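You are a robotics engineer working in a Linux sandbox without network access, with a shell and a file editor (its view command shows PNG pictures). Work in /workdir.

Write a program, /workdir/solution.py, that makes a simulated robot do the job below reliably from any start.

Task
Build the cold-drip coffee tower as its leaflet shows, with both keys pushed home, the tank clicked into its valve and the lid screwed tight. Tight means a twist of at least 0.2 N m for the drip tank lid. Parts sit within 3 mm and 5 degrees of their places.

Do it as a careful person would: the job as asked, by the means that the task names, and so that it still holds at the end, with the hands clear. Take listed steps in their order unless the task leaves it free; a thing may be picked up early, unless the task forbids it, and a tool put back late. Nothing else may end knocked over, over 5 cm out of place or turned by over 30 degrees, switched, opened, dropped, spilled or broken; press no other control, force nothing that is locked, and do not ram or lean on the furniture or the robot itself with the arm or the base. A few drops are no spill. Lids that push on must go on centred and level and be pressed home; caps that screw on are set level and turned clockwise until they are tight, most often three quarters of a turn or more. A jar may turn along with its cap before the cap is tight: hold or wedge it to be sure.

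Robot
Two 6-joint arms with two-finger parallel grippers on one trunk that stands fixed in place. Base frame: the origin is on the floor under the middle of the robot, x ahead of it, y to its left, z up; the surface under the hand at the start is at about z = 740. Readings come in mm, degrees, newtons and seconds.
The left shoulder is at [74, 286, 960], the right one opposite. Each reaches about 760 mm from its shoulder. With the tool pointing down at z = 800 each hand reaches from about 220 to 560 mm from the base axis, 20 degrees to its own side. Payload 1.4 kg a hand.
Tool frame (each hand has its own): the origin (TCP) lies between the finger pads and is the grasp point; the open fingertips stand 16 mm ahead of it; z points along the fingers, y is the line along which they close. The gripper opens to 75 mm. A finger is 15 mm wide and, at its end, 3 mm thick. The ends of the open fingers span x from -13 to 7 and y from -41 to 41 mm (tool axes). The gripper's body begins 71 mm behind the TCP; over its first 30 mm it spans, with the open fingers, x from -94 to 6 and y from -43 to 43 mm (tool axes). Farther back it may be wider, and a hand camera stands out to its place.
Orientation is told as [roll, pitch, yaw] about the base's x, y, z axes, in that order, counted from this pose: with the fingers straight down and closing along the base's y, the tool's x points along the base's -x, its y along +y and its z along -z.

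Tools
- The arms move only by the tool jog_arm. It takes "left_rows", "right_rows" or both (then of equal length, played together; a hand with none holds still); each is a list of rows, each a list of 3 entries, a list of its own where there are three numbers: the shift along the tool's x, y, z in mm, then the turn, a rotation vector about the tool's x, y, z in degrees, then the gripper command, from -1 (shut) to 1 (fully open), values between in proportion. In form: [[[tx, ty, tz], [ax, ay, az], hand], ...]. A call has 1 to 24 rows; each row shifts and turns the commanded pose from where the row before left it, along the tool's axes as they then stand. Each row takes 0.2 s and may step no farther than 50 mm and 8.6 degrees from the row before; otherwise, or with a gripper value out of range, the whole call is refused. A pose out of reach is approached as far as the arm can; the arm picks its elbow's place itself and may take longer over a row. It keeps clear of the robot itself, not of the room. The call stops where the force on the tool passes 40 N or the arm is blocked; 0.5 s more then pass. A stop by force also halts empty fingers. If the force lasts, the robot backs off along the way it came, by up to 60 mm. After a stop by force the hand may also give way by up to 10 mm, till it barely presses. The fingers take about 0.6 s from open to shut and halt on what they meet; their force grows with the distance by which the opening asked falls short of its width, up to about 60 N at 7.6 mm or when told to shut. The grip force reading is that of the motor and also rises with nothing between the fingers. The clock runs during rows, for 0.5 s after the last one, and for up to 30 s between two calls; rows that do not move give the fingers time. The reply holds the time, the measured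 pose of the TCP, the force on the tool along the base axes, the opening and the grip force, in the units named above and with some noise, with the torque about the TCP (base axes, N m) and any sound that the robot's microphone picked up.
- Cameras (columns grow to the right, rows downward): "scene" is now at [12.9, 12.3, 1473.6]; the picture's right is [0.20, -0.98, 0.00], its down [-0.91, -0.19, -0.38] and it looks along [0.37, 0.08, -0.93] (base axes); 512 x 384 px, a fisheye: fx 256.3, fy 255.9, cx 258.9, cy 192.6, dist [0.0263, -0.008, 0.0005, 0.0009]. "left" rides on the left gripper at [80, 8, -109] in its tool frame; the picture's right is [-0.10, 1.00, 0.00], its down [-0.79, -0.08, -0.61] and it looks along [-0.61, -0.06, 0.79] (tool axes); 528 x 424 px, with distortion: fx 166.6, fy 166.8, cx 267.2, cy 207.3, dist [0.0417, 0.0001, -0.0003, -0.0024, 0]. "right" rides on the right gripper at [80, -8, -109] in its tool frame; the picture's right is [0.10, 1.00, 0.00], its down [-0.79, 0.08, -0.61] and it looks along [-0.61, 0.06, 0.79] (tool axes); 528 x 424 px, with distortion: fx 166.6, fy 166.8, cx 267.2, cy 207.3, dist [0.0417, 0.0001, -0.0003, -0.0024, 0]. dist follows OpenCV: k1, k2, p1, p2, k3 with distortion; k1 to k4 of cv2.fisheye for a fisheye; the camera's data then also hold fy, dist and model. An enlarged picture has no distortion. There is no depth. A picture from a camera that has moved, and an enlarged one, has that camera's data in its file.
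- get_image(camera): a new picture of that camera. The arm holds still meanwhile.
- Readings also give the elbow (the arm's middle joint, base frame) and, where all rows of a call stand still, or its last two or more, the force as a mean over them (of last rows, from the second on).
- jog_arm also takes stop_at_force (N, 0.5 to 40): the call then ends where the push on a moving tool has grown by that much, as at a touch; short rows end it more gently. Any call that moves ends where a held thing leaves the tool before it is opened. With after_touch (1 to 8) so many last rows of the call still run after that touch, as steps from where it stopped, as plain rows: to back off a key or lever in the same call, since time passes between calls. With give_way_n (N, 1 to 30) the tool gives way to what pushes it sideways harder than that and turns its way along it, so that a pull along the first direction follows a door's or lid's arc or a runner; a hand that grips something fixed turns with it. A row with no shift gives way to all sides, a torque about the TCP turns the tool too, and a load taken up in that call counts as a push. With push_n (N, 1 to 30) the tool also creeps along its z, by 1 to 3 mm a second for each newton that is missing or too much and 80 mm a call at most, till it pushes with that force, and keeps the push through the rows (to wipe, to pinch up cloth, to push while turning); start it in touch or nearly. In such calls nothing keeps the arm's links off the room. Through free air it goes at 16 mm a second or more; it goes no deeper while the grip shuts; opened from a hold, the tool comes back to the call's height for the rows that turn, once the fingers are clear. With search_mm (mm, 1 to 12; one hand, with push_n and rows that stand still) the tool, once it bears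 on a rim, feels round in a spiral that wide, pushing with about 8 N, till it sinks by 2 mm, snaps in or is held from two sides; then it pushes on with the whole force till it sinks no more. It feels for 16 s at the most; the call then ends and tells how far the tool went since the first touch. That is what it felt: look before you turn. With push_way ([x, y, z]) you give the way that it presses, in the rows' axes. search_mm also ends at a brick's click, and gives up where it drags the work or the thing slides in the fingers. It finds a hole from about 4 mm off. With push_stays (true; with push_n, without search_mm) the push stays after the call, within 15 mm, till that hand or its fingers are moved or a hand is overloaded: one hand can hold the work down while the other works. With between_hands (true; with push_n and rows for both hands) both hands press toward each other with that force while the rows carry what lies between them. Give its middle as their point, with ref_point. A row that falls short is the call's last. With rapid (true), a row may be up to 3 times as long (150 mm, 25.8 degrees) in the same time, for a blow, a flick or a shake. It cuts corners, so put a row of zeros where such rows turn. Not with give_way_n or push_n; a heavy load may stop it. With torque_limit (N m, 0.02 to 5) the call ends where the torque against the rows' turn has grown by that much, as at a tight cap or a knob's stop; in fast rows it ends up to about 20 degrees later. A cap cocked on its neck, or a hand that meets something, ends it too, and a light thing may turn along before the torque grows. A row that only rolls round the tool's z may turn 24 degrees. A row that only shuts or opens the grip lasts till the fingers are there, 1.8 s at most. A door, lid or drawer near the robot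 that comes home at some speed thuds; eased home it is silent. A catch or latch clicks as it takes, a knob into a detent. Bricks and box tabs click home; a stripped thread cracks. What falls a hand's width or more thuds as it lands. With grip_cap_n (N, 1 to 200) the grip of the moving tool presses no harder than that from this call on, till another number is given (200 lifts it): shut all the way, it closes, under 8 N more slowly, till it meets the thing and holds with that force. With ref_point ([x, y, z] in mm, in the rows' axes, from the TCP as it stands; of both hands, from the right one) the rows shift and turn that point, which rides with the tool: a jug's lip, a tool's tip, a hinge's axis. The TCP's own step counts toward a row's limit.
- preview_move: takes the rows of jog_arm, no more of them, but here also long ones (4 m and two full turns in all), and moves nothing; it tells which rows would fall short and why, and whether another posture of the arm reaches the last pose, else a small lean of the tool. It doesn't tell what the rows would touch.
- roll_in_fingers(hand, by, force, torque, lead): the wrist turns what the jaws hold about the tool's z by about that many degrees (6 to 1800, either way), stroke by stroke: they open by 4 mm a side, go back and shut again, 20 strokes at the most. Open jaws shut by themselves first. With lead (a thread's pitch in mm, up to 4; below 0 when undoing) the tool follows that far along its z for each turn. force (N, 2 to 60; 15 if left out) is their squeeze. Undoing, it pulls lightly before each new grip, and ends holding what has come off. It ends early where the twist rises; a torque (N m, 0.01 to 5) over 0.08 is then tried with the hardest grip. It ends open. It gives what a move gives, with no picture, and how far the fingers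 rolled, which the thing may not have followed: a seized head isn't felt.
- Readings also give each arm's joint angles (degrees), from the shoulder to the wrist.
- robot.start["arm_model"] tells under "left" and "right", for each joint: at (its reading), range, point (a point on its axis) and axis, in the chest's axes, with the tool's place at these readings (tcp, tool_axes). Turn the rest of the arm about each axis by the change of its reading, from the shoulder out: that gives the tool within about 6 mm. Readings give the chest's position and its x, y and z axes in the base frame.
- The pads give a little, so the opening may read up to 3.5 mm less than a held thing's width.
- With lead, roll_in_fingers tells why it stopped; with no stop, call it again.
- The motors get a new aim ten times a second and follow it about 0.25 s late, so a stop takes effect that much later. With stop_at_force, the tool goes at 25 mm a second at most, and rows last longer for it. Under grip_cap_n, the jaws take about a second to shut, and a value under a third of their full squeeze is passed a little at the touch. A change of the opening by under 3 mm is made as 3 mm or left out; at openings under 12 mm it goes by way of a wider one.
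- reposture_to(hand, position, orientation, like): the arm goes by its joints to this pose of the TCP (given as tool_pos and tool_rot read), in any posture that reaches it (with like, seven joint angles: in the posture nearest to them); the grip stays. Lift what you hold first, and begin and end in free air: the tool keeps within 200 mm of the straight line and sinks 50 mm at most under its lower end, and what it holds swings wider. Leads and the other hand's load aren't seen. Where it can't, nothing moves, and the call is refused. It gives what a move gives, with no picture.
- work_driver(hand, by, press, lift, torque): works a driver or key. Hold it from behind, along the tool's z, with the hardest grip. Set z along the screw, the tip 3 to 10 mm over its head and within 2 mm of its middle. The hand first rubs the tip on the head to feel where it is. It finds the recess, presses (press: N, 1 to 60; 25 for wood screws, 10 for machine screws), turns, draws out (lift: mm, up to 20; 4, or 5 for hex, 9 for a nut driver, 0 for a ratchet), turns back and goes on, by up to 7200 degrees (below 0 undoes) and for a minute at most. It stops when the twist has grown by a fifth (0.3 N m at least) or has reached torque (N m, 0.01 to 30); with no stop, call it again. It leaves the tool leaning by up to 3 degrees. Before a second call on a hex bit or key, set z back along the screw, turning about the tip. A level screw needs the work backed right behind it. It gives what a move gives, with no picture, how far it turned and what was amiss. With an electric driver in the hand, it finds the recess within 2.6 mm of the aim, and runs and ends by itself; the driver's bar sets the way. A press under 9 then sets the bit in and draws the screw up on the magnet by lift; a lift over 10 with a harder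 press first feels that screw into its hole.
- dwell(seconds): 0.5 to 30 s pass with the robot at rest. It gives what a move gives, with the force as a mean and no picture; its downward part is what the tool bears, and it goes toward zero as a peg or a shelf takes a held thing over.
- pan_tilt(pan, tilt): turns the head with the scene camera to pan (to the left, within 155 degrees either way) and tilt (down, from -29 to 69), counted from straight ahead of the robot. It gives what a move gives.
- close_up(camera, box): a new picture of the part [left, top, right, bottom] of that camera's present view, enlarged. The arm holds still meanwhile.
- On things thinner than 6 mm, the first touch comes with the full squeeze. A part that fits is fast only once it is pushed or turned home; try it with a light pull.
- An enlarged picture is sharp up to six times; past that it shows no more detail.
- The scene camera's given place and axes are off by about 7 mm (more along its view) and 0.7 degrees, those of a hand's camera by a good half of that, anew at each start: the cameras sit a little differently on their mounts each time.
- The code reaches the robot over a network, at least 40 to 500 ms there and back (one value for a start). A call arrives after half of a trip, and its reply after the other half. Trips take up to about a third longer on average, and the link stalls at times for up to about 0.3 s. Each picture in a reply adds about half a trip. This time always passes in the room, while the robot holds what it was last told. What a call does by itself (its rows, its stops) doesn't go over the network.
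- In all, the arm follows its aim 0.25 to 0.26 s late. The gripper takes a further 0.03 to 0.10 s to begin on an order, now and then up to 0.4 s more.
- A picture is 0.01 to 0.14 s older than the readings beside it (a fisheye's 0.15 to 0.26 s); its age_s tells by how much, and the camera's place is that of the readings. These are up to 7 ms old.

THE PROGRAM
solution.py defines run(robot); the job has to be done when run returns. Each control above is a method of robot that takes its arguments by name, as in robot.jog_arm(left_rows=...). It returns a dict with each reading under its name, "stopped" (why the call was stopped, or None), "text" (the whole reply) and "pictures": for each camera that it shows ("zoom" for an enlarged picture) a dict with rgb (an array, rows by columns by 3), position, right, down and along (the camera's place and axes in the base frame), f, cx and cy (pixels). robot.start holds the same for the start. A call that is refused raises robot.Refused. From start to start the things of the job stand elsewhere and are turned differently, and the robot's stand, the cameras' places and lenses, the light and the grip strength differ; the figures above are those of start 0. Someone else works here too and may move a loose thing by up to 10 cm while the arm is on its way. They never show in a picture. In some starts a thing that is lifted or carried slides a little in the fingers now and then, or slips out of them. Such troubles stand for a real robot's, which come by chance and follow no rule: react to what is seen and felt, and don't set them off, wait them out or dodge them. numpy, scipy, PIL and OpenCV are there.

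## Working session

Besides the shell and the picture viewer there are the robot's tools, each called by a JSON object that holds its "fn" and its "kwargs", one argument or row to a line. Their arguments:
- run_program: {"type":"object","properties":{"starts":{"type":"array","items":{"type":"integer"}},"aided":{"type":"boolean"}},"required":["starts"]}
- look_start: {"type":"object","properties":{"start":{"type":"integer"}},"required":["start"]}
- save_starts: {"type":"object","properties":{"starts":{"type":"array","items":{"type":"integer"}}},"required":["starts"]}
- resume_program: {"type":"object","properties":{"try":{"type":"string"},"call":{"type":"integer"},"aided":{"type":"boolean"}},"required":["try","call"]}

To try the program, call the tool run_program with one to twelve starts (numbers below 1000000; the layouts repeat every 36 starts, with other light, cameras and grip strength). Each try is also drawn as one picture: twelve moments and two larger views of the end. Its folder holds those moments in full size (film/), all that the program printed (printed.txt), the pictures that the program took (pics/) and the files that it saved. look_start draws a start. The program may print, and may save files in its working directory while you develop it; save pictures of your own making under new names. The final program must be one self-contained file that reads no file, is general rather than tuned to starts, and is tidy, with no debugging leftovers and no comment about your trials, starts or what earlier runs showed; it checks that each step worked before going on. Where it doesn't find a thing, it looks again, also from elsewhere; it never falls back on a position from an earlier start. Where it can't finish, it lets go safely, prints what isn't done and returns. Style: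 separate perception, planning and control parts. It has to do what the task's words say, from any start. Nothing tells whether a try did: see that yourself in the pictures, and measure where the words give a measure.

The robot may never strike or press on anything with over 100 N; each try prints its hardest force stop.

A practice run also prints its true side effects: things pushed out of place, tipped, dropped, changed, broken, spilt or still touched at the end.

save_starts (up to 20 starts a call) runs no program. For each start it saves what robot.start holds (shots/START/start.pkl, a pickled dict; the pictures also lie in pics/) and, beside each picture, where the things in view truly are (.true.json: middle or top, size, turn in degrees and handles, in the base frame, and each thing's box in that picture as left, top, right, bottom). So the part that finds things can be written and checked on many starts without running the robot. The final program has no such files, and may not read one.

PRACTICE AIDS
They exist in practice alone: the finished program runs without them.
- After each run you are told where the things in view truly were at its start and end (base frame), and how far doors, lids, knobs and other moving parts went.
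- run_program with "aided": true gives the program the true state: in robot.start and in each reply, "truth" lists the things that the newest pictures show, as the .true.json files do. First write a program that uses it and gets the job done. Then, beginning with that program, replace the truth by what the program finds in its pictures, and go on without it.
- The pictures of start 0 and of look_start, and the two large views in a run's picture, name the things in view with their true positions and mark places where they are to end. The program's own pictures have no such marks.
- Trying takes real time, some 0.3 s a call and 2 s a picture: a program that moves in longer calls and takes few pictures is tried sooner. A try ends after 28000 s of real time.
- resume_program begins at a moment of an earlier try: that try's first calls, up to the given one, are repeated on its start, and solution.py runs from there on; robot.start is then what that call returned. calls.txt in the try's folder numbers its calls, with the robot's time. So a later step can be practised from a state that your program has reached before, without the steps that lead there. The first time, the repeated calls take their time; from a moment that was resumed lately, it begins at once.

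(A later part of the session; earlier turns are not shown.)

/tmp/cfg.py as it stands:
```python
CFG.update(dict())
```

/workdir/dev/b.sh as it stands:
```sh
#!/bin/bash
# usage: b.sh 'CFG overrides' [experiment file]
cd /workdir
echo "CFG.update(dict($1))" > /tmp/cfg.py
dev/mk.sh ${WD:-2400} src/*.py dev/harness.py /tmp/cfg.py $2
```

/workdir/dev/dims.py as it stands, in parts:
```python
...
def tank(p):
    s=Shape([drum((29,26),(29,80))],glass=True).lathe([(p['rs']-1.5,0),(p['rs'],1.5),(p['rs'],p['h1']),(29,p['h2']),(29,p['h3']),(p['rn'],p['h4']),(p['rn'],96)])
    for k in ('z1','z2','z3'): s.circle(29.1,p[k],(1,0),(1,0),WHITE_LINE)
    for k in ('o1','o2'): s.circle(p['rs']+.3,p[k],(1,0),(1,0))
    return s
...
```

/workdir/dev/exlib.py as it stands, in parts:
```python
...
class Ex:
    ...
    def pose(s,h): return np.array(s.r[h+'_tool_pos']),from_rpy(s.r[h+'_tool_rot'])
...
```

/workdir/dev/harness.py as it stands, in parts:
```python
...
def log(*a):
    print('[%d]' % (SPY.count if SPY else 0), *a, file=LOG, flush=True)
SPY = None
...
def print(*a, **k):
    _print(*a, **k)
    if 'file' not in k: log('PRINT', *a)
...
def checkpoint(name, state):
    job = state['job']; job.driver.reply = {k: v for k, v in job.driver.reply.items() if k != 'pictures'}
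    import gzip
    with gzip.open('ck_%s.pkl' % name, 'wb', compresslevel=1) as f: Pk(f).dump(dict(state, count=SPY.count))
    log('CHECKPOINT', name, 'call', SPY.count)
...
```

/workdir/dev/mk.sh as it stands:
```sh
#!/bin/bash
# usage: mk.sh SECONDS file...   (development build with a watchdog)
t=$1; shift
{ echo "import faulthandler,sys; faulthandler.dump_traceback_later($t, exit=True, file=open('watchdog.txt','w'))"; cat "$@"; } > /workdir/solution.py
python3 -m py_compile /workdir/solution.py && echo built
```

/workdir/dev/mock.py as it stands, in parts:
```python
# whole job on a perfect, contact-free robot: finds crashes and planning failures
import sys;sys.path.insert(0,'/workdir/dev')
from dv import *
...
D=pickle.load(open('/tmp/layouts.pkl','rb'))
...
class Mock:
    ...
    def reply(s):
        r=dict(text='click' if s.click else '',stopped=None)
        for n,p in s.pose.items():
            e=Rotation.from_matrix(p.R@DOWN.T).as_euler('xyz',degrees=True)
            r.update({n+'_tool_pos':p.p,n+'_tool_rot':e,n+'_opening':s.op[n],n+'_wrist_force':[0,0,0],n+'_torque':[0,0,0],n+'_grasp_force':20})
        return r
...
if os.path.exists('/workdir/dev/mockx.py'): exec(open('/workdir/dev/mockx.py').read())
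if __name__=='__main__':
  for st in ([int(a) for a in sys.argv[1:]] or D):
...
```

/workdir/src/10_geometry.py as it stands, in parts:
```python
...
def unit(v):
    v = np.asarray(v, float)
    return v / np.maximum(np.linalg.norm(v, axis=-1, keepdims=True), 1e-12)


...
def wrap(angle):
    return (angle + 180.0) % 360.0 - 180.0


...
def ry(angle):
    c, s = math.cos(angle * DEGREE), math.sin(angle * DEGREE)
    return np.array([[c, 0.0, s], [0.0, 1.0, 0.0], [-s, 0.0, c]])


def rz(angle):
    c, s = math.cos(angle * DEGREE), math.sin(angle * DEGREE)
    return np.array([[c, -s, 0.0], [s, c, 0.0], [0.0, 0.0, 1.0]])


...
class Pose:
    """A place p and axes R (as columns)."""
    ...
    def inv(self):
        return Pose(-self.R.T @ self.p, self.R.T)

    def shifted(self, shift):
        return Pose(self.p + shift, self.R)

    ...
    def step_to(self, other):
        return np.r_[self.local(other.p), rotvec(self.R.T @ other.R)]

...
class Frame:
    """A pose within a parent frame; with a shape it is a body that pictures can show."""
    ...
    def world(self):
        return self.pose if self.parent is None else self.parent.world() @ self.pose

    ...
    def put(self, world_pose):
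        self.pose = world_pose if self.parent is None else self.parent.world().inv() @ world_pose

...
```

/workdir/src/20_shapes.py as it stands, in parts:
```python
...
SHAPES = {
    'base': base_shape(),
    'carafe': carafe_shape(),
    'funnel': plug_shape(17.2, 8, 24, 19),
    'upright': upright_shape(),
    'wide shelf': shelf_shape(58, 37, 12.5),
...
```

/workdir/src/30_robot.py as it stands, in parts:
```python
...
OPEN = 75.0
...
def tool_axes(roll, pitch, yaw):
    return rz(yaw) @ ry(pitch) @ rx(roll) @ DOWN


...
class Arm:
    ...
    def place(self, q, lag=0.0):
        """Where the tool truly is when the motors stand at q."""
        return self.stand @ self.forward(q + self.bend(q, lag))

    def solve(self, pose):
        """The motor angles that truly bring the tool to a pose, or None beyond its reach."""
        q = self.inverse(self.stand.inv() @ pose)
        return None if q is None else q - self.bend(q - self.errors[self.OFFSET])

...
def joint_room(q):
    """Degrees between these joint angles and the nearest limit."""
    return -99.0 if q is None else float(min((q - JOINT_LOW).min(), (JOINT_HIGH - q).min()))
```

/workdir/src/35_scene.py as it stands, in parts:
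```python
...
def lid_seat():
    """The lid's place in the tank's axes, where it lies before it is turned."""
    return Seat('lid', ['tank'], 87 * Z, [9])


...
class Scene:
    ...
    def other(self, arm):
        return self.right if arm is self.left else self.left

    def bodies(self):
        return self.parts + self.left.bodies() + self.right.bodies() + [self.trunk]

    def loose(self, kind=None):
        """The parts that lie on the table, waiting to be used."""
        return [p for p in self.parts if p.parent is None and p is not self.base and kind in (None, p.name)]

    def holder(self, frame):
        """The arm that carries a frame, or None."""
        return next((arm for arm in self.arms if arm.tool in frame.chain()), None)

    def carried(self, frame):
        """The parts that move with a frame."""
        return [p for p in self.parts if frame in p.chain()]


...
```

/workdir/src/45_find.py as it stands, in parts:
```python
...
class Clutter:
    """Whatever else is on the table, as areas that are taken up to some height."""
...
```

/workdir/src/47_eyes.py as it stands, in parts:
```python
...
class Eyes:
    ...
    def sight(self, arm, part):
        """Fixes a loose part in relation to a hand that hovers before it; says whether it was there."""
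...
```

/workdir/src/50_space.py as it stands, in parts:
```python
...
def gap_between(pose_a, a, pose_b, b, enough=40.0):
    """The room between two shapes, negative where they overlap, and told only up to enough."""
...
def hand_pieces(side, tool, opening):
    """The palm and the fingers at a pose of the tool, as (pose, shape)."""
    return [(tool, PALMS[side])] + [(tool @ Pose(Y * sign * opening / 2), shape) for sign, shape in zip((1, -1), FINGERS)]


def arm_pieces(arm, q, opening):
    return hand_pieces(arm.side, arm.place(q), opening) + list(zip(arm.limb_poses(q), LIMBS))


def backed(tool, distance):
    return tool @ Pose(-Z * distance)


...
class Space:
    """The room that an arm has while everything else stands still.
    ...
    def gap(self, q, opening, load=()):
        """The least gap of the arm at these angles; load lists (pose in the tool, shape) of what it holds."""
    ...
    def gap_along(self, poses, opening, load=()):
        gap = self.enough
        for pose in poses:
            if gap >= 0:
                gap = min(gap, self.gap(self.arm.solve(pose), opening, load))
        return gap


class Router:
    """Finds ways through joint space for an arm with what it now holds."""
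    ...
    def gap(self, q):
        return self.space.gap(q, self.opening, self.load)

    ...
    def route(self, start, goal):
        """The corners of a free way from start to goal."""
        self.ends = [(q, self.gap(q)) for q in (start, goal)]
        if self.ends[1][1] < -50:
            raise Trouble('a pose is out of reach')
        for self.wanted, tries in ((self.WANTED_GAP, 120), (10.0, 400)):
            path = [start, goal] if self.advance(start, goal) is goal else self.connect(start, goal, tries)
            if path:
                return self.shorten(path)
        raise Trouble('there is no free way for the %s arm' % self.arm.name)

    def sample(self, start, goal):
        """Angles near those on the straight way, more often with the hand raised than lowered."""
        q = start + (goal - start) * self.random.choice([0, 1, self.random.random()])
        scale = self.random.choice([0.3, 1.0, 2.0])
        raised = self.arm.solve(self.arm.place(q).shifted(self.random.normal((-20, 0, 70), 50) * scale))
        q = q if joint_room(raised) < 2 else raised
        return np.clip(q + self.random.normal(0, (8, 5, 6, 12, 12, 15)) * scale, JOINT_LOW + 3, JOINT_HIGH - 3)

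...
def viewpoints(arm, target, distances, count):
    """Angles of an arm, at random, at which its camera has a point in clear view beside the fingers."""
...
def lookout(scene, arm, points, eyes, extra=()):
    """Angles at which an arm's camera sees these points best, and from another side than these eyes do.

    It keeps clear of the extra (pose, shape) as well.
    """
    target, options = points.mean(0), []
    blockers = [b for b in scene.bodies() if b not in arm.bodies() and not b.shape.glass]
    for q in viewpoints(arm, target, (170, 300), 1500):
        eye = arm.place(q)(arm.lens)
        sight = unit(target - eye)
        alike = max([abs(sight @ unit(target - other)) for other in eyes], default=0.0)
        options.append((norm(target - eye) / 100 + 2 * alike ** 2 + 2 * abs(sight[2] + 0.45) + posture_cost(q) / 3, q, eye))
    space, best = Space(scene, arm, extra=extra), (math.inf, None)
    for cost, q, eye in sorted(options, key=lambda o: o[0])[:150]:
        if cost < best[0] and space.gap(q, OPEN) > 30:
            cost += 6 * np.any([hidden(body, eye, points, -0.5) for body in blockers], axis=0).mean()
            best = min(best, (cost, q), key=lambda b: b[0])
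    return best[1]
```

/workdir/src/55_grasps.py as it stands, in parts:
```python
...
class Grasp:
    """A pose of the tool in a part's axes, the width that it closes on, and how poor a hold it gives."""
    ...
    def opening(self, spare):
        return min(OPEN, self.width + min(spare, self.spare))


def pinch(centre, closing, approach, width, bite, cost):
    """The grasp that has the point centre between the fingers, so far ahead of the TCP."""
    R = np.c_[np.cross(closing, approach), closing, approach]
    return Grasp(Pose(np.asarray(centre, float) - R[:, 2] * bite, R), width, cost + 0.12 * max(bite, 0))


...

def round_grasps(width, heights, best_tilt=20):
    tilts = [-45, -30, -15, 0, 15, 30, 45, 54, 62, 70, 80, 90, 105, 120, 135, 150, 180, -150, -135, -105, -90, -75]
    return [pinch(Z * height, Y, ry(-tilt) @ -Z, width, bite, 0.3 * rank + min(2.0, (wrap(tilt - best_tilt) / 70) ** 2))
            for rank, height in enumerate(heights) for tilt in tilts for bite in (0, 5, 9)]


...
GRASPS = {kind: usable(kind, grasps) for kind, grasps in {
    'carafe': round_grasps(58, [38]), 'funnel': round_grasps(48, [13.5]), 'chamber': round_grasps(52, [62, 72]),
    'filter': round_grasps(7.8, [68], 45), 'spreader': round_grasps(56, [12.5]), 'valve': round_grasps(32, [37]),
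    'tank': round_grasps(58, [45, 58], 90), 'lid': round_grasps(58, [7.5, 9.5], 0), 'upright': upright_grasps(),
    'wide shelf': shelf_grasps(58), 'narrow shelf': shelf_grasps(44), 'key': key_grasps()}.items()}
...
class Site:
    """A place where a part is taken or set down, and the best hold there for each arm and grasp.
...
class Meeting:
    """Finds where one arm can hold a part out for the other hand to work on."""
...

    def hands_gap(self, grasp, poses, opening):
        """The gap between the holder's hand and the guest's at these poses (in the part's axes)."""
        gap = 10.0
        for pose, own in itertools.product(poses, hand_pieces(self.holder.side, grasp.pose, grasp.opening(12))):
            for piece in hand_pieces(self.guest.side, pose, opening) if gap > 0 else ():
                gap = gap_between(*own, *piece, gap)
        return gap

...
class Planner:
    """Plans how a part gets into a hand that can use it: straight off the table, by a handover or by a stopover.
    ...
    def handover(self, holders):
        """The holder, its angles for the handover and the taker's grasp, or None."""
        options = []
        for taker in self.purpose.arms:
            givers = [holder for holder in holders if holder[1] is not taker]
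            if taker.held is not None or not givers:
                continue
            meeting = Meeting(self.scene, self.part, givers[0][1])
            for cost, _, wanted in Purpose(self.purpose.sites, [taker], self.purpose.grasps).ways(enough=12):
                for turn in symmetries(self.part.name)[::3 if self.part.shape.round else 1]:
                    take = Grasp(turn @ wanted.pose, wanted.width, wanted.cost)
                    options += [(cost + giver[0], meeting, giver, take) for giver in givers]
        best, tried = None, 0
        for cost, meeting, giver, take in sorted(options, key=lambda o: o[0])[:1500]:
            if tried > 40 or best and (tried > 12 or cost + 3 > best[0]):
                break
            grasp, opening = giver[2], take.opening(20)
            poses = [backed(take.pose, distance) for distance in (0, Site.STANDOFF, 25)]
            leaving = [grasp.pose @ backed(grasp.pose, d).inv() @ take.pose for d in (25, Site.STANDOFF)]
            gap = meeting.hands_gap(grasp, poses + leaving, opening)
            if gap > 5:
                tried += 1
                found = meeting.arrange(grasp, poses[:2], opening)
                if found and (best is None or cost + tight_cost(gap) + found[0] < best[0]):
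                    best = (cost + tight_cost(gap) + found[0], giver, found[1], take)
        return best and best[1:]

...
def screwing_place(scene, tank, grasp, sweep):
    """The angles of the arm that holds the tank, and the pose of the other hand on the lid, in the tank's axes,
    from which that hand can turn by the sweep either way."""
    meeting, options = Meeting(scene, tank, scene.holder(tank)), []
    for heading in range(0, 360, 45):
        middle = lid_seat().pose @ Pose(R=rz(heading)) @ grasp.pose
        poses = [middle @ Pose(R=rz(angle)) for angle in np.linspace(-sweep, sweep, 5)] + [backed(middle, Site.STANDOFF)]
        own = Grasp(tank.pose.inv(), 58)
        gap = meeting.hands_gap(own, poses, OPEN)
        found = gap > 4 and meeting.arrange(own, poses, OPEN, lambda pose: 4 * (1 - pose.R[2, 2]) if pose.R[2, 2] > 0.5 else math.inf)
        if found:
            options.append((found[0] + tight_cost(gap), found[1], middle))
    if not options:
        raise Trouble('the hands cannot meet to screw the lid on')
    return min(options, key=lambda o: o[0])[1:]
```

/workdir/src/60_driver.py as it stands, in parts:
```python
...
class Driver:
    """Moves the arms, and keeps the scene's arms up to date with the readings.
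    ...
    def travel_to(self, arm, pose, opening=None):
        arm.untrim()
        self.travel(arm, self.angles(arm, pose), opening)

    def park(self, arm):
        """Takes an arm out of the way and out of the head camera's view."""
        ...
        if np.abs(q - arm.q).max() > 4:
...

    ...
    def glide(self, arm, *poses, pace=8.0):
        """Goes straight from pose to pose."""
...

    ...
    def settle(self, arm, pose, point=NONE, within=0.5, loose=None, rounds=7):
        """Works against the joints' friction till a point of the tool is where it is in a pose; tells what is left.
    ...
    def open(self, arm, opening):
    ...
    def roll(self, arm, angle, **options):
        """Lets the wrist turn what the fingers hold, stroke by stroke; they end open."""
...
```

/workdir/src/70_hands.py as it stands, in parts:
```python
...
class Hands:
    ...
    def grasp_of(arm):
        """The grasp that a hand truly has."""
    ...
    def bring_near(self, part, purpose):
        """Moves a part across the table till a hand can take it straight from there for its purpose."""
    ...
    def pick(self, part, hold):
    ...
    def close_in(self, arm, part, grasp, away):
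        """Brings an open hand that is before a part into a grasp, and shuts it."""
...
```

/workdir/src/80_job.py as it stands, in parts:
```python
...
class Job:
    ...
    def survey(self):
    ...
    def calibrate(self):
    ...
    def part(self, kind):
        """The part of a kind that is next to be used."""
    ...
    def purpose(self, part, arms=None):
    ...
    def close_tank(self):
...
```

```bash
cd /workdir; cat > dev/mockx.py <<'E'
_route=Router.route
def why(space,q,opening,load):
    arm=space.arm;tool=arm.place(q);out=[]
    names=['palm','f1','f2','upper','fore','wrist']+['load']*len(load)
    pieces=arm_pieces(arm,q,opening)+[(tool@p,s) for p,s in load]
    left_out=arm.bodies()+space.scene.carried(arm.tool)
    for n,(p,s) in zip(names,pieces):
        for b in space.scene.bodies():
            if b not in left_out and not (b.name=='trunk' and n in('upper','fore')):
                g=gap_between(p,s,b.world(),b.shape,25)
                if g<25: out.append('%s-%s %.0f'%(n,b.name,g))
        g=space.scene.clutter.gap(p(s.cloud))
        if g<25: out.append('%s-clutter %.0f'%(n,g))
    return out
def route(s,a,b):
    try: return _route(s,a,b)
    except Trouble:
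        print('   ROUTE',s.arm.name,a,s.arm.place(a).p,'%.1f'%s.gap(a),why(s.space,a,s.opening,s.load),'->',b,s.arm.place(b).p,'%.1f'%s.gap(b),why(s.space,b,s.opening,s.load));raise
Router.route=route
Job.ATTEMPTS=2
E
export OMP_NUM_THREADS=1; timeout 560 python dev/mock.py 0 2>&1 | tail -6
```

```text
  seating the key           4.7s pick key r t0 w14 c0.0 | put [290. 180.] | pick key r t52 w16 c1.1 | fit r t52 w16 c2.2 
   ROUTE right [  68.   60.   50.   70.   89. -112.] [290. 163. 820.] 23.4 [] -> [-66.  12.  92.  77.  90.  -6.] [ 166. -560.  976.] 40.0 []
seating the key: there is no free way for the right arm
   ROUTE right [  68.   60.   50.   70.   89. -112.] [290. 163. 820.] 23.4 [] -> [-66.  12.  92.  77.  90.  -6.] [ 166. -560.  976.] 40.0 []
seating the key: there is no free way for the right arm
  seating the key           7.5s pick key r t0 w14 c0.8 | put [290. 150.] | pick key l t30 w14 c1.0 FAIL
```

```bash
cd /workdir; python - <<'E'
def sub(path, old, new, count=1):
    s=open(path).read(); assert s.count(old)>=1, (path, old); open(path,'w').write(s.replace(old,new,count))
sub('src/50_space.py','((self.WANTED_GAP, 120), (10.0, 400))','((self.WANTED_GAP, 150), (12.0, 500), (6.0, 2500))')
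sub('src/50_space.py','''        """Angles near those on the straight way, more often with the hand raised than lowered."""
        q = start + (goal - start) * self.random.choice([0, 1, self.random.random()])
        scale = self.random.choice([0.3, 1.0, 2.0])
        raised = self.arm.solve(self.arm.place(q).shifted(self.random.normal((-20, 0, 70), 50) * scale))
        q = q if joint_room(raised) < 2 else raised
''','''        """Angles near those on the straight way, most often with the hand raised or drawn toward the shoulder."""
        q = start + (goal - start) * self.random.choice([0, 1, self.random.random()])
        scale, tool = self.random.choice([0.3, 1.0, 2.0]), self.arm.place(q)
        inward = unit((self.arm.foot - tool.p) * (1, 1, 0))
        drift = 70 * Z + 20 * inward if self.random.random() < 0.5 else 30 * Z + 80 * inward
        moved = self.arm.solve(tool.shifted(self.random.normal(drift, 45) * scale))
        q = q if joint_room(moved) < 2 else moved
''')
sub('src/50_space.py','''    for cost, q, eye in sorted(options, key=lambda o: o[0])[:150]:
        if cost < best[0] and space.gap(q, OPEN) > 30:''','''    for cost, q, eye in sorted(options, key=lambda o: o[0]):
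        if cost < best[0] and space.gap(q, OPEN) > 26:''')
sub('src/50_space.py','viewpoints(arm, target, (170, 300), 1500)','viewpoints(arm, target, (170, 340), 2000)')
E
export OMP_NUM_THREADS=1; (timeout 570 python dev/mock.py 0 1 2 3 4 5 6 7 8 9 > /tmp/mock_a.txt 2>&1 &  timeout 570 python dev/mock.py 10 11 12 13 14 15 16 17 18 19 > /tmp/mock_b.txt 2>&1; wait); cat /tmp/mock_a.txt | head -42| cut -c1-250; grep -h "==\|OK\|FAIL\|ROUTE\|Error\|: \|NOHELP" /tmp/mock_[ab].txt | cut -c1-250
```

```text
== start 0 [405.  48. 740.] 78
  seating the carafe        1.2s pick carafe r t30 w58 c0.0 | fit r t30 w58 c0.0 
  seating the funnel        5.8s pick funnel l t15 w48 c0.4 | fit l t15 w48 c2.0 
  seating the upright       1.1s pick upright l t15 w56 c2.6 | fit l t75 w56 c1.2 
  seating the upright       3.7s pick upright l t0 w36 c1.7 | handover | fit r t60 w12 c1.0 
  seating the wide shelf    5.0s pick wide shelf l t30 w58 c1.9 | handover | fit r t75 w58 c1.6 
  seating the chamber       5.2s pick chamber l t70 w52 c0.2 | fit l t70 w52 c2.2 
  seating the filter        2.5s pick filter r t70 w8 c0.1 | fit r t70 w8 c2.0 
  seating the spreader      4.5s pick spreader l t15 w56 c0.7 | fit l t15 w56 c3.3 
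  seating the narrow shelf  3.3s pick narrow shelf l t42 w44 c2.4 | handover | fit r t60 w44 c0.3 
  seating the key           4.1s pick key r t0 w14 c0.0 | put [290. 180.] | pick key r t52 w16 c1.1 | fit r t52 w16 c2.2 
  seating the key          11.1s pick key r t0 w14 c0.8 | put [290. 150.] | pick key l t30 w14 c1.6 | fit l t30 w14 c3.7 
  seating the valve         2.7s pick valve r t30 w32 c0.0 | fit r t30 w32 c1.7 
screwing the lid on: the hands cannot meet to screw the lid on
screwing the lid on: the hands cannot meet to screw the lid on
  screwing the lid on       6.7s pick lid r t0 w58 c1.2 | put [260. -30.] | pick tank r t0 w58 c0.5 | pick lid l t0 w58 c1.3 FAIL
== start 1 [381. 157. 740.] 83
  seating the carafe        1.0s pick carafe r t30 w58 c0.0 | fit r t30 w58 c0.0 
  seating the funnel        4.9s pick funnel l t0 w48 c0.2 | fit l t0 w48 c2.1 
  seating the upright       1.1s pick upright l t15 w56 c2.1 | fit l t75 w56 c2.6 
  seating the upright       6.6s pick upright l t15 w36 c1.6 | handover | fit r t90 w12 c2.1 
  seating the wide shelf    5.0s pick wide shelf l t30 w58 c1.6 | handover | fit r t75 w58 c1.4 
  seating the chamber       8.2s pick chamber r t70 w52 c0.2 | fit r t70 w52 c2.9 
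  seating the filter        2.2s pick filter r t54 w8 c0.1 | fit r t54 w8 c1.5 
  seating the spreader      4.3s pick spreader l t15 w56 c0.7 | fit l t15 w56 c3.0 
  seating the narrow shelf  3.3s pick narrow shelf l t30 w44 c4.6 | handover | fit r t60 w44 c0.2 
  seating the key           1.9s pick key r t52 w16 c1.4 | fit r t52 w16 c2.0 
  seating the key           4.3s pick key l t0 w16 c1.0 | put [320. -30.] | pick key l t15 w14 c0.0 | fit l t15 w14 c3.9 
  seating the valve         2.3s pick valve r t54 w32 c0.1 | fit r t54 w32 c1.7 
screwing the lid on: the hands cannot meet to screw the lid on
screwing the lid on: the hands cannot meet to screw the lid on
  screwing the lid on       6.4s pick lid r t30 w58 c2.1 | put [320. -30.] | pick tank l t18 w58 c1.0 | pick lid r t0 w58 c1.4 FAIL
== start 2 [380. -26. 740.] 90
  seating the carafe        1.3s pick carafe r t15 w58 c0.1 | fit r t15 w58 c0.1 
  seating the funnel        5.4s pick funnel r t0 w48 c0.0 | fit r t0 w48 c2.2 
  seating the upright       1.2s pick upright l t15 w56 c2.2 | fit l t75 w56 c0.6 
  seating the upright       1.6s pick upright l t15 w36 c1.9 | fit l t75 w36 c0.6 
  seating the wide shelf    2.9s pick wide shelf l t15 w58 c2.2 | handover | fit r t75 w58 c1.8 
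  seating the chamber       4.2s pick chamber r t70 w52 c0.5 | fit r t70 w52 c2.5 
  seating the filter        4.9s pick filter l t62 w8 c0.0 | fit l t62 w8 c0.9 
  seating the spreader      3.6s pick spreader r t15 w56 c1.1 | fit r t15 w56 c2.8 
  seating the narrow shelf  1.7s pick narrow shelf l t42 w44 c2.7 | fit l t42 w44 c0.7 
== start 0 [405.  48. 740.] 78
screwing the lid on: the hands cannot meet to screw the lid on
screwing the lid on: the hands cannot meet to screw the lid on
  screwing the lid on       6.7s pick lid r t0 w58 c1.2 | put [260. -30.] | pick tank r t0 w58 c0.5 | pick lid l t0 w58 c1.3 FAIL
== start 1 [381. 157. 740.] 83
screwing the lid on: the hands cannot meet to screw the lid on
screwing the lid on: the hands cannot meet to screw the lid on
  screwing the lid on       6.4s pick lid r t30 w58 c2.1 | put [320. -30.] | pick tank l t18 w58 c1.0 | pick lid r t0 w58 c1.4 FAIL
== start 2 [380. -26. 740.] 90
screwing the lid on: the hands cannot meet to screw the lid on
screwing the lid on: the hands cannot meet to screw the lid on
  screwing the lid on       7.0s pick lid r t0 w58 c1.2 | put [260. 120.] | pick tank r t31 w58 c5.3 | pick lid l t0 w58 c1.4 FAIL
== start 3 [521.  30. 740.] 71
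seating the carafe: the carafe is out of reach
seating the carafe: the carafe is out of reach
  seating the carafe        0.3s  FAIL
KeyError: 4
KeyError: 10
```

```bash
cd /workdir; cat > /tmp/t1.py <<'E'
import sys;sys.path.insert(0,'/workdir/dev');sys.argv=sys.argv[:1]
src_=open('/workdir/dev/mock.py').read().replace("if __name__=='__main__':","if 0:");exec(src_)
print(list(D))
def setup(st):
    global M
    M=Mock();job=Job(M);s=job.scene
    parts,layers,off=D[st];s.parts=[Frame(Pose(p,R),shape=SHAPES[k],name=k) for k,p,R in parts];s.base=s.parts[0]
    c=Clutter.__new__(Clutter);c.layers=[(h,d.astype(np.float32)) for h,d in layers];c.off_table=off.astype(np.float32);s.clutter=c
    return job
job=setup(3)
for p in job.scene.parts: print(p.name,p.pose.p)
job=setup(0);job.park()
for seats in job.seats[:-1]:
    for seat in seats:
        p=job.scene.loose(seat.kind)[-1];p.parent=job.scene.base;p.pose=seat.pose;seat.part=p
try: job.close_tank()
except Trouble as e: print(e)
scene=job.scene;tank=job.scene.right.held;grasp=job.hands.grasp_of(scene.left)
print(tank.name,tank.pose.inv().p,tank.pose.inv().R.round(2)*100)
meeting=Meeting(scene,tank,scene.holder(tank));print(len(meeting.offers))
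own=Grasp(tank.pose.inv(),58)
print('up',sum((t@own.pose.inv()).R[2,2]>0.5 for c,q,t in meeting.offers))
for heading in range(0,360,45):
    middle = lid_seat().pose @ Pose(R=rz(heading)) @ grasp.pose
    poses = [middle @ Pose(R=rz(angle)) for angle in np.linspace(-70, 70, 5)] + [backed(middle, Site.STANDOFF)]
    n=[0]*7
    for c,q,t in meeting.offers:
        P=t@own.pose.inv()
        if P.R[2,2]>0.5: n[sum(joint_room(meeting.guest.solve(P@s))>5 for s in poses)]+=1
    print(heading,[round(meeting.hands_gap(own,[p],OPEN)) for p in poses],n)
E
export OMP_NUM_THREADS=1; timeout 300 python /tmp/t1.py
```

```text
[0, 7, 9, 1, 11, 13, 16, 2, 3, 5, 8]
base [521.  30. 740.]
upright [398. 313. 754.]
upright [398. 224. 754.]
wide shelf [522. 404. 748.]
narrow shelf [ 532. -141.  740.]
spreader [ 412. -234.  740.]
valve [ 642. -342.  740.]
lid [ 329. -350.  740.]
funnel [315. -66. 740.]
filter [ 495. -222.  740.]
tank [ 505. -382.  769.]
carafe [734.  20. 740.]
chamber [ 657. -224.  740.]
key [ 322. -176.  740.]
key [363.  50. 740.]
the hands cannot meet to screw the lid on
tank [-0.  0. 44.] [[  -0.    0.  100.]
 [   0.  100.    0.]
 [-100.    0.   -0.]]
924
up 289
0 [8, 5, 10, 5, 8, 10] [212, 7, 29, 5, 23, 9, 4]
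45 [-1, 8, 5, 9, 5, 10] [208, 26, 41, 2, 9, 3, 0]
90 [0, -1, 3, 5, 6, 10] [207, 28, 48, 2, 4, 0, 0]
135 [2, 2, -1, 0, 7, 10] [210, 17, 24, 7, 24, 7, 0]
180 [0, -1, 8, -1, 0, 10] [214, 7, 10, 2, 15, 25, 16]
225 [7, 0, -1, 2, 2, 10] [215, 8, 1, 2, 8, 12, 43]
270 [6, 5, 3, -1, 0, 10] [214, 8, 1, 3, 1, 19, 43]
315 [5, 9, 5, 8, -1, 10] [210, 6, 8, 1, 22, 27, 15]
```

```bash
cd /workdir; python - <<'E'
def sub(path, old, new, count=1):
    s=open(path).read(); assert s.count(old)>=1, (path, old); open(path,'w').write(s.replace(old,new,count))
f='src/55_grasps.py'
sub(f,'''    def hands_gap(self, grasp, poses, opening):
        """The gap between the holder's hand and the guest's at these poses (in the part's axes)."""
        gap = 10.0
        for pose, own in itertools.product(poses, hand_pieces(self.holder.side, grasp.pose, grasp.opening(12))):''',
'''    def hands_gap(self, grasp, spare, poses, opening):
        """The gap between the holder's hand, opened by spare, and the guest's at these poses (in the part's axes)."""
        gap = 10.0
        for pose, own in itertools.product(poses, hand_pieces(self.holder.side, grasp.pose, grasp.opening(spare))):''')
sub(f,'meeting.hands_gap(grasp, poses + leaving, opening)','meeting.hands_gap(grasp, 12, poses + leaving, opening)')
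sub(f,'''        gap = meeting.hands_gap(own, poses, OPEN)
        found = gap > 4 and meeting''','''        gap = meeting.hands_gap(own, 0, poses, grasp.opening(10))
        found = gap > 2 and meeting''')
sub(f,"round_grasps(58, [45, 58], 90)","round_grasps(58, [37, 44], 90)")
sub(f,"'carafe': round_grasps(58, [38]), 'funnel': round_grasps(48, [13.5]), 'chamber': round_grasps(52, [62, 72]),",
 "'carafe': round_grasps(58, [38, 45]) + round_grasps(42, [67], cost=1.5),\n    'funnel': round_grasps(48, [13.5]), 'chamber': round_grasps(52, [62, 72]),")
sub(f,'''def round_grasps(width, heights, best_tilt=20):''','''def round_grasps(width, heights, best_tilt=20, cost=0.0):''')
sub(f,'''    return [pinch(Z * height, Y, ry(-tilt) @ -Z, width, bite, 0.3 * rank + min(2.0, (wrap(tilt - best_tilt) / 70) ** 2))
''','''    return [pinch(Z * height, Y, ry(-tilt) @ -Z, width, bite, cost + 0.3 * rank + min(2.0, (wrap(tilt - best_tilt) / 70) ** 2))
''')
E
export OMP_NUM_THREADS=1; (timeout 570 python dev/mock.py 0 1 2 3 5 7 > /tmp/mock_a.txt 2>&1 &  timeout 570 python dev/mock.py 8 9 11 13 16 > /tmp/mock_b.txt 2>&1; wait);  grep -h "==\|OK\|FAIL\|ROUTE\|Error\|: \|NOHELP\|lid on\|tank\|fetching" /tmp/mock_[ab].txt | cut -c1-250
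```

```text
== start 0 [405.  48. 740.] 78
screwing the lid on: the hands cannot meet to screw the lid on
screwing the lid on: the hands cannot meet to screw the lid on
  screwing the lid on       7.4s pick lid r t0 w58 c1.2 | put [260. -30.] | pick tank r t10 w58 c0.6 | pick lid l t0 w58 c1.3 FAIL
== start 1 [381. 157. 740.] 83
screwing the lid on: the hands cannot meet to screw the lid on
screwing the lid on: the hands cannot meet to screw the lid on
  screwing the lid on       5.6s pick lid r t30 w58 c2.1 | put [320. -30.] | pick tank l t18 w58 c1.1 | pick lid r t0 w58 c1.4 FAIL
== start 2 [380. -26. 740.] 90
screwing the lid on: the hands cannot meet to screw the lid on
screwing the lid on: the hands cannot meet to screw the lid on
  screwing the lid on       8.3s pick tank r t15 w58 c0.2 | put [ 368. -210.] | pick tank l t18 w58 c3.0 | pick lid r t0 w58 c1.2 FAIL
== start 3 [521.  30. 740.] 71
screwing the lid on: the hands cannot meet to screw the lid on
screwing the lid on: the hands cannot meet to screw the lid on
  screwing the lid on       6.9s pick lid r t0 w58 c1.2 | put [350.   0.] | pick tank r t18 w58 c2.2 | pick lid l t0 w58 c1.3 FAIL
== start 5 [427. -20. 740.] -176
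screwing the lid on: the hands cannot meet to screw the lid on
screwing the lid on: the hands cannot meet to screw the lid on
  screwing the lid on      10.8s pick lid r t0 w58 c1.3 | put [ 290. -150.] | pick tank r t0 w58 c0.4 | pick lid l t0 w58 c2.1 FAIL
== start 7 [442.  98. 740.] 83
  screwing the lid on       4.5s pick tank r t45 w58 c4.0 | pick lid l t0 w58 c2.3 | fit l t55 w58 c0.0 
  seating the tank          0.4s fit r t90 w58 c0.1 
  OK rows 4128 calls 419 cpu 30
== start 8 [466. 141. 740.] 94
fetching what the tower would shut in: the narrow shelf is out of reach
fetching what the tower would shut in: the narrow shelf is out of reach
  fetching what the tower   4.6s  FAIL
== start 9 [426.  67. 740.] 89
screwing the lid on: the hands cannot meet to screw the lid on
screwing the lid on: the hands cannot meet to screw the lid on
  screwing the lid on       8.6s pick lid r t0 w58 c1.2 | put [290. -90.] | pick tank r t36 w58 c3.8 | put [ 380. -132.] | pick tank r t10 w58 c0.9 | pick lid l t0 w58 c1.6 FAIL
== start 11 [428.  19. 740.] 172
screwing the lid on: the hands cannot meet to screw the lid on
screwing the lid on: the hands cannot meet to screw the lid on
  screwing the lid on      17.3s pick lid r t0 w58 c1.2 | put [ 350. -120.] | pick tank r t21 w58 c0.1 | put [ 440. -162.] | pick tank r t10 w58 c0.8 | pick lid l t0 w58 c2.2 FAIL
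== start 13 [520.  85. 740.] 90
  fetching what the tower   2.8s pick narrow shelf l t30 w26 c1.5 | put [350. 180.] 
screwing the lid on: the hands cannot meet to screw the lid on
screwing the lid on: the hands cannot meet to screw the lid on
  screwing the lid on       8.5s pick lid r t0 w58 c1.3 | put [380. -30.] | pick tank r t45 w58 c0.1 | put [ 410. -132.] | pick tank r t10 w58 c0.8 | pick lid l t0 w58 c1.4 FAIL
== start 16 [474. 143. 740.] 84
  screwing the lid on       8.0s pick lid r t0 w58 c1.3 | put [350. -30.] | pick tank r t31 w58 c3.5 | pick lid l t0 w58 c1.3 | fit l t58 w58 c0.0 
  seating the tank          0.5s fit r t80 w58 c0.0 
  OK rows 4035 calls 417 cpu 46
```

```bash
cd /workdir; cat > dev/ex12.py <<'E'
def experiment(job, state):
    d, scene = job.driver, job.scene
    job.survey(); job.calibrate(); checkpoint('02', dict(job=job, step=2))
    arm = scene.left
    rnd = np.random.default_rng(0)
    start = Pose((400, 100, 900), tool_axes(0, -45, -30))
    d.travel_to(arm, start)
    res = {}
    for k in range(6):
        for cfg in ((0.7, 0.1, 1), (0.7, 0.0, 1), (0.5, 0.1, 1), (0.9, 0.15, 1), (0.7, 0.1, 2)):
            Driver.GAIN, Driver.SLACK, Driver.ROWS = cfg
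            goal = start.shifted(rnd.normal(0, 8, 3))
            d.glide(arm, goal); c = SPY.count
            left = d.settle(arm, goal, Z * 20, 0.7, Z)
            res.setdefault(cfg, []).append((SPY.count - c, round(left, 1)))
    for cfg in res: log('SETTLE', cfg, res[cfg])
    Driver.GAIN, Driver.SLACK, Driver.ROWS = 0.7, 0.1, 1
    job.park()
    lid = job.part('lid'); purpose = job.purpose(lid)
    job.hands.bring_near(lid, purpose)
    hold = Planner(scene, lid, purpose).pick(); arm = hold.arm
    d.park(scene.other(arm)); lid.put(hold.pose)
    d.travel_to(arm, hold.tool.shifted(hold.away * Site.STANDOFF), hold.opening)
    job.eyes.sight(arm, lid); job.hands.close_in(arm, lid, hold.grasp, hold.away)
    for by, opts in ((30, {}), (60, {}), (100, {}), (150, {}), (250, {}), (400, {}), (100, dict(lead=0.1, torque=0.4)), (-100, {})):
        p0, q0, t0 = arm.reading, arm.q, SPY.t
        d.roll(arm, by, **opts)
        log('ROLL', by, 'q0', q0, 'q', arm.q, 'step', p0.step_to(arm.reading), 'dt', SPY.t - t0, 'open', arm.opening, [l for l in d.reply['text'].split('\n') if not l.startswith(('left_', 'right_', 'chest', 'head', 't:'))])
    return True
E
WD=1500 dev/b.sh '' dev/ex12.py
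```

```text
built
```

{"fn": "run_program", "kwargs": {
  "starts": [0,7],
  "aided": true
}}

```text
start 0: the program ran to its end; ended at 553 s after 143 calls; force stops 0; side effects: none; picture: runs/023_start0/film.png
truly, at the start (base frame, mm): coffee tower base middle [423.0, 50.0, 752.0], turned -102.0 degrees; stepped upright middle [498.0, 222.0, 754.0], turned -84.0 degrees; tusk key middle [268.0, 73.0, 751.0], turned -132.0 degrees; stepped upright middle [489.0, 309.0, 754.0], turned -84.0 degrees; tusk key middle [299.0, -306.0, 751.0], turned -90.0 degrees; wide shelf middle [465.0, 399.0, 753.0], turned 6.0 degrees; narrow shelf middle [585.0, 41.0, 745.0], turned 103.0 degrees; coffee carafe middle [452.0, -119.0, 776.0], turned -176.0 degrees; carafe funnel middle [262.0, -143.0, 749.0], turned -26.0 degrees; grounds chamber middle [421.0, -281.0, 780.0], turned 135.0 degrees; mesh filter middle [589.0, -154.0, 777.0], turned -10.0 degrees; drip spreader middle [280.0, -29.0, 748.0], turned 138.0 degrees; drip valve middle [548.0, -466.0, 762.0], turned 79.0 degrees; drip tank middle [357.0, -170.0, 769.0], turned 179.0 degrees; drip tank lid middle [414.0, -379.0, 747.0], turned -89.0 degrees; draining block middle [540.0, -305.0, 749.0], turned -90.0 degrees
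truly, at the end (base frame, mm): coffee tower base middle [423.0, 50.0, 752.0], turned -102.0 degrees; stepped upright middle [498.0, 222.0, 754.0], turned -84.0 degrees; tusk key middle [268.0, 73.0, 751.0], turned -132.0 degrees; stepped upright middle [489.0, 309.0, 754.0], turned -84.0 degrees; tusk key middle [299.0, -306.0, 751.0], turned -90.0 degrees; wide shelf middle [465.0, 399.0, 753.0], turned 6.0 degrees; narrow shelf middle [585.0, 41.0, 745.0], turned 103.0 degrees; coffee carafe middle [452.0, -119.0, 776.0], turned -176.0 degrees; carafe funnel middle [262.0, -143.0, 749.0], turned -26.0 degrees; grounds chamber middle [421.0, -281.0, 780.0], turned 135.0 degrees; mesh filter middle [589.0, -154.0, 777.0], turned -10.0 degrees; drip spreader middle [280.0, -29.0, 748.0], turned 138.0 degrees; drip valve middle [548.0, -466.0, 762.0], turned 79.0 degrees; drip tank middle [357.0, -170.0, 769.0], turned 179.0 degrees; drip tank lid middle [398.0, -385.0, 747.0], turned -90.0 degrees; draining block middle [540.0, -305.0, 749.0], turned -90.0 degrees

start 7: the program ran to its end; ended at 529 s after 136 calls; force stops 0; side effects: none; picture: runs/023_start7/film.png
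truly, at the start (base frame, mm): coffee tower base middle [426.0, 100.0, 752.0], turned -96.0 degrees; stepped upright middle [444.0, 267.0, 754.0], turned -95.0 degrees; tusk key middle [461.0, -147.0, 751.0], turned -85.0 degrees; stepped upright middle [451.0, 355.0, 754.0], turned -95.0 degrees; tusk key middle [468.0, -71.0, 751.0], turned 58.0 degrees; wide shelf middle [445.0, 448.0, 753.0], turned -5.0 degrees; narrow shelf middle [690.0, 138.0, 745.0], turned 112.0 degrees; coffee carafe middle [559.0, -8.0, 776.0], turned 135.0 degrees; carafe funnel middle [339.0, -223.0, 749.0], turned 54.0 degrees; grounds chamber middle [521.0, -186.0, 780.0], turned -165.0 degrees; mesh filter middle [425.0, -239.0, 777.0], turned -145.0 degrees; drip spreader middle [405.0, -329.0, 748.0], turned 170.0 degrees; drip valve middle [561.0, -378.0, 762.0], turned 22.0 degrees; drip tank middle [685.0, -174.0, 769.0], turned -3.0 degrees; drip tank lid middle [354.0, -121.0, 747.0], turned -21.0 degrees; biscuit railing middle [335.0, -520.0, 764.0], turned -90.0 degrees
truly, at the end (base frame, mm): coffee tower base middle [426.0, 100.0, 752.0], turned -96.0 degrees; stepped upright middle [444.0, 267.0, 754.0], turned -95.0 degrees; tusk key middle [461.0, -147.0, 751.0], turned -85.0 degrees; stepped upright middle [451.0, 355.0, 754.0], turned -95.0 degrees; tusk key middle [468.0, -71.0, 751.0], turned 58.0 degrees; wide shelf middle [445.0, 448.0, 753.0], turned -5.0 degrees; narrow shelf middle [690.0, 138.0, 745.0], turned 112.0 degrees; coffee carafe middle [559.0, -8.0, 776.0], turned 135.0 degrees; carafe funnel middle [339.0, -223.0, 749.0], turned 54.0 degrees; grounds chamber middle [521.0, -186.0, 780.0], turned -165.0 degrees; mesh filter middle [425.0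, -239.0, 777.0], turned -145.0 degrees; drip spreader middle [405.0, -329.0, 748.0], turned 170.0 degrees; drip valve middle [561.0, -378.0, 762.0], turned 22.0 degrees; drip tank middle [685.0, -174.0, 769.0], turned -3.0 degrees; drip tank lid middle [337.0, -134.0, 747.0], turned -43.0 degrees; draining block middle [571.0, -262.0, 749.0], turned -89.0 degrees
```

```bash
cd /workdir; grep -h "SETTLE\|ROLL\|Trace\|Error\|close_in\|TROUBLE" runs/023_start*/log.txt | cut -c1-520
```

```text
[129] SETTLE (0.7, 0.1, 1) [(1, 0.3), (0, 0.5), (7, 0.7), (1, 0.3), (1, 0.4), (1, 0.6)]
[129] SETTLE (0.7, 0.0, 1) [(2, 0.3), (2, 0.5), (1, 0.5), (1, 0.5), (0, 0.2), (0, 0.6)]
[129] SETTLE (0.5, 0.1, 1) [(0, 0.5), (4, 0.2), (1, 0.2), (1, 0.4), (2, 0.3), (1, 0.5)]
[129] SETTLE (0.9, 0.15, 1) [(1, 0.4), (1, 0.5), (5, 0.6), (1, 0.2), (1, 0.4), (3, 0.6)]
[129] SETTLE (0.7, 0.1, 2) [(1, 0.7), (0, 0.6), (2, 0.3), (1, 0.6), (0, 0.4), (0, 0.5)]
[135] close_in right lid Grasp [-0.  0.  1.] -> None (3.9s) openings 74.9 58.1
[136] ROLL 30 q0 [-13.4  43.9  95.5  41.1  89.7   1.3] q [-16.4  43.   97.6  40.1  89.5  27.6] step [ 0.7  0.6  0.8 -0.2  0.1 29.3] dt 5.0 open 73.2 ['fingers rolled: 30.0', 'strokes: 1']
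[137] ROLL 60 q0 [-16.4  43.   97.6  40.1  89.5  27.6] q [-20.   37.2 108.9  34.8  89.5  84.1] step [ 0.5  0.7  1.5  0.1  0.2 60.1] dt 6.900000000000006 open 73.2 ['fingers rolled: 60.0', 'strokes: 1']
[138] ROLL 100 q0 [-20.   37.2 108.9  34.8  89.5  84.1] q [-20.   34.2 116.3  30.3  88.8 117.7] step [-2.8  0.6  5.6  0.   0.7 33.6] dt 53.5 open 58.8 ['fingers rolled: 3.0', 'strokes: 3', 'stopped: the arm has no room for the strokes']
[139] ROLL 150 q0 [-20.   34.2 116.3  30.3  88.8 117.7] q [-20.7  34.2 116.2  30.6  87.6 117.6] step [-1.   0.3 -1.   0.8  1.   0.7] dt 61.60000000000002 open 74.9 ['fingers rolled: 3.0', 'strokes: 3']
[140] ROLL 250 q0 [-20.7  34.2 116.2  30.6  87.6 117.6] q [-22.   33.9 116.2  30.5  86.8 117.4] step [-4.   4.7 -2.8 -0.   0.9  1.1] dt 61.099999999999966 open 74.9 ['fingers rolled: 3.0', 'strokes: 3']
[141] ROLL 400 q0 [-22.   33.9 116.2  30.5  86.8 117.4] q [-22.   33.8 116.5  29.9  87.2 117.9] step [-0.6  1.2  0.4 -0.5 -0.2  0.4] dt 61.5 open 74.6 ['fingers rolled: 3.0', 'strokes: 3']
[142] ROLL 100 q0 [-22.   33.8 116.5  29.9  87.2 117.9] q [-22.8  34.2 116.4  29.8  86.8 117.7] step [-3.1  2.2  1.5  0.3  0.3  0.6] dt 61.80000000000001 open 74.9 ['fingers rolled: 3.0', 'strokes: 3']
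[143] ROLL -100 q0 [-22.8  34.2 116.4  29.8  86.8 117.7] q [-19.4  43.7  97.3  39.7  86.2  21.8] step [ -1.2  -2.8  -3.5   0.4   0.9 -99.2] dt 8.200000000000045 open 71.8 ['fingers rolled: -100.0', 'strokes: 2']
[116] SETTLE (0.7, 0.1, 1) [(2, 0.4), (2, 0.3), (1, 0.3), (4, 0.6), (1, 0.3), (2, 0.5)]
[116] SETTLE (0.7, 0.0, 1) [(1, 0.5), (1, 0.4), (0, 0.3), (0, 0.4), (0, 0.6), (1, 0.6)]
[116] SETTLE (0.5, 0.1, 1) [(0, 0.5), (1, 0.4), (2, 0.7), (2, 0.3), (0, 0.1), (2, 0.7)]
[116] SETTLE (0.9, 0.15, 1) [(2, 0.5), (4, 0.2), (0, 0.4), (0, 0.4), (0, 0.4), (0, 0.4)]
[116] SETTLE (0.7, 0.1, 2) [(0, 0.5), (1, 0.3), (0, 0.6), (1, 0.6), (0, 0.4), (2, 0.7)]
[128] close_in right lid Grasp [-0.  0.  1.] -> None (6.5s) openings 74.9 58.1
[129] ROLL 30 q0 [30.5 42.2 98.4 42.7 89.6  2.8] q [ 27.6  41.5 100.   42.3  89.8  29.5] step [ 0.3  1.7  0.4  0.1  0.4 29.6] dt 4.899999999999977 open 73.2 ['fingers rolled: 30.0', 'strokes: 1']
[130] ROLL 60 q0 [ 27.6  41.5 100.   42.3  89.8  29.5] q [ 23.9  35.1 111.2  37.5  90.2  85.9] step [-0.7 -0.2  0.6  0.1 -0.1 60.1] dt 6.700000000000017 open 73.4 ['fingers rolled: 60.0', 'strokes: 1']
[131] ROLL 100 q0 [ 23.9  35.1 111.2  37.5  90.2  85.9] q [ 23.8  32.7 119.2  31.6  89.7 117.9] step [-4.1 -1.1 12.6 -0.2  0.5 32. ] dt 61.20000000000002 open 74.9 ['fingers rolled: 3.0', 'strokes: 3']
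[132] ROLL 150 q0 [ 23.8  32.7 119.2  31.6  89.7 117.9] q [ 22.8  32.6 119.6  31.1  88.8 117.6] step [-3.3  1.4 -0.1  0.3  1.   0.8] dt 57.599999999999966 open 58.1 ['fingers rolled: 3.0', 'strokes: 3', 'stopped: the arm has no room for the strokes']
[133] ROLL 250 q0 [ 22.8  32.6 119.6  31.1  88.8 117.6] q [ 22.4  33.1 117.5  32.6  88.7 104.6] step [  1.   -2.   -4.5  -0.1   0.2 -12.6] dt 60.69999999999999 open 74.9 ['fingers rolled: 3.0', 'strokes: 3']
[134] ROLL 400 q0 [ 22.4  33.1 117.5  32.6  88.7 104.6] q [ 22.9  33.1 118.5  31.6  89.3 107.5] step [ 0.  -1.8  4.  -0.1 -0.7  2.3] dt 62.30000000000001 open 74.9 ['fingers rolled: 29.0', 'strokes: 3']
[135] ROLL 100 q0 [ 22.9  33.1 118.5  31.6  89.3 107.5] q [ 22.6  31.  121.6  30.4  88.6 117.9] step [-3.6 -2.2 -2.2  0.   0.7 10.7] dt 60.80000000000001 open 74.4 ['fingers rolled: 3.0', 'strokes: 3']
[136] ROLL -100 q0 [ 22.6  31.  121.6  30.4  88.6 117.9] q [ 25.7  40.7 103.2  39.   88.1  22. ] step [ -2.3   1.7  -4.1  -0.2   0.4 -99. ] dt 8.100000000000023 open 72.2 ['fingers rolled: -100.0', 'strokes: 2']
```

```bash
cd /workdir; python - <<'E'
s=open('/tmp/t1.py').read()
s=s.replace("meeting.hands_gap(own,[p],OPEN)","meeting.hands_gap(own,0,[p],68)").replace("for p in job.scene.parts: print(p.name,p.pose.p)","")
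s+='''
for heading in (180,225,270):
    middle = lid_seat().pose @ Pose(R=rz(heading)) @ grasp.pose
    poses = [middle @ Pose(R=rz(angle)) for angle in np.linspace(-60, 60, 5)] + [backed(middle, Site.STANDOFF)]
    alone = Space(scene, meeting.holder, meeting.moving, enough=21.0);load=[(own.pose.inv(),tank.shape)]
    out=[]
    for c,q,t in meeting.offers:
        P=t@own.pose.inv()
        if P.R[2,2]>0.5 and all(joint_room(meeting.guest.solve(P@s))>5 for s in poses):
            beside = Space(scene, meeting.guest, meeting.moving, arm_pieces(meeting.holder, q, 0)[3:], 16.0)
            out.append((round(P.R[2,2],1),round(alone.gap(q,58,load)),round(beside.gap_along([P@s for s in poses],68))))
    print(heading,len(out),[tuple(map(float,o)) for o in out if o[1]>0][:20])
'''
open('/tmp/t1.py','w').write(s)
E
export OMP_NUM_THREADS=1; timeout 300 python /tmp/t1.py
```

```text
[0, 7, 9, 1, 11, 13, 16, 2, 3, 5, 8]
the hands cannot meet to screw the lid on
tank [-0.  0. 38.] [[-17.   0.  98.]
 [  0. 100.   0.]
 [-98.   0. -17.]]
924
up 357
0 [0, 2, 10, 2, 0, 10] [249, 14, 33, 10, 28, 18, 5]
45 [-10, -2, -1, 7, 2, 9] [251, 33, 38, 11, 16, 7, 1]
90 [-6, -11, -3, -1, 5, 10] [252, 26, 56, 12, 8, 3, 0]
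135 [-7, -5, -11, -6, 0, 10] [248, 25, 35, 6, 29, 12, 2]
180 [-9, -11, 0, -11, -9, 10] [252, 11, 22, 7, 14, 26, 25]
225 [0, -6, -11, -5, -7, 10] [252, 6, 11, 8, 9, 23, 48]
270 [5, -1, -3, -11, -6, 10] [254, 6, 4, 7, 9, 28, 49]
315 [2, 7, -1, -2, -10, 9] [252, 7, 8, 3, 32, 37, 18]
180 33 [(0.6, 21.0, -7.0), (0.5, 8.0, -99.0), (0.6, 3.0, -99.0), (0.9, 21.0, -3.0), (0.7, 21.0, 16.0), (0.8, 21.0, -9.0), (0.7, 21.0, -5.0), (0.7, 3.0, -99.0), (0.5, 21.0, -8.0), (0.7, 21.0, -8.0), (0.5, 21.0, -14.0), (0.8, 4.0, 15.0), (0.7, 21.0, -5.0), (0.7, 21.0, 2.0), (0.8, 21.0, -5.0), (0.9, 2.0, -8.0)]
225 54 [(0.6, 21.0, -6.0), (0.5, 8.0, -99.0), (0.6, 3.0, -99.0), (0.9, 21.0, -4.0), (0.7, 21.0, 11.0), (0.8, 21.0, -4.0), (0.6, 21.0, -99.0), (0.7, 21.0, 0.0), (0.7, 7.0, 14.0), (0.7, 3.0, -99.0), (0.5, 21.0, -16.0), (0.7, 21.0, 0.0), (0.5, 21.0, -14.0), (0.7, 9.0, -10.0), (0.6, 21.0, -8.0), (0.8, 4.0, 6.0), (0.7, 21.0, -8.0), (0.7, 21.0, 3.0), (0.8, 21.0, 5.0), (0.9, 2.0, -8.0)]
270 60 [(0.5, 8.0, -99.0), (0.6, 3.0, -99.0), (0.7, 2.0, 10.0), (0.7, 21.0, -3.0), (0.8, 21.0, -9.0), (0.6, 21.0, -99.0), (0.7, 21.0, -3.0), (0.7, 7.0, 16.0), (0.7, 3.0, -99.0), (0.7, 21.0, -4.0), (0.9, 12.0, -1.0), (0.5, 21.0, -8.0), (0.7, 9.0, -8.0), (0.6, 21.0, -5.0), (0.8, 4.0, 6.0), (0.7, 21.0, -8.0), (0.7, 21.0, 2.0), (0.8, 21.0, -2.0), (0.9, 2.0, -30.0), (0.5, 21.0, 16.0)]
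```

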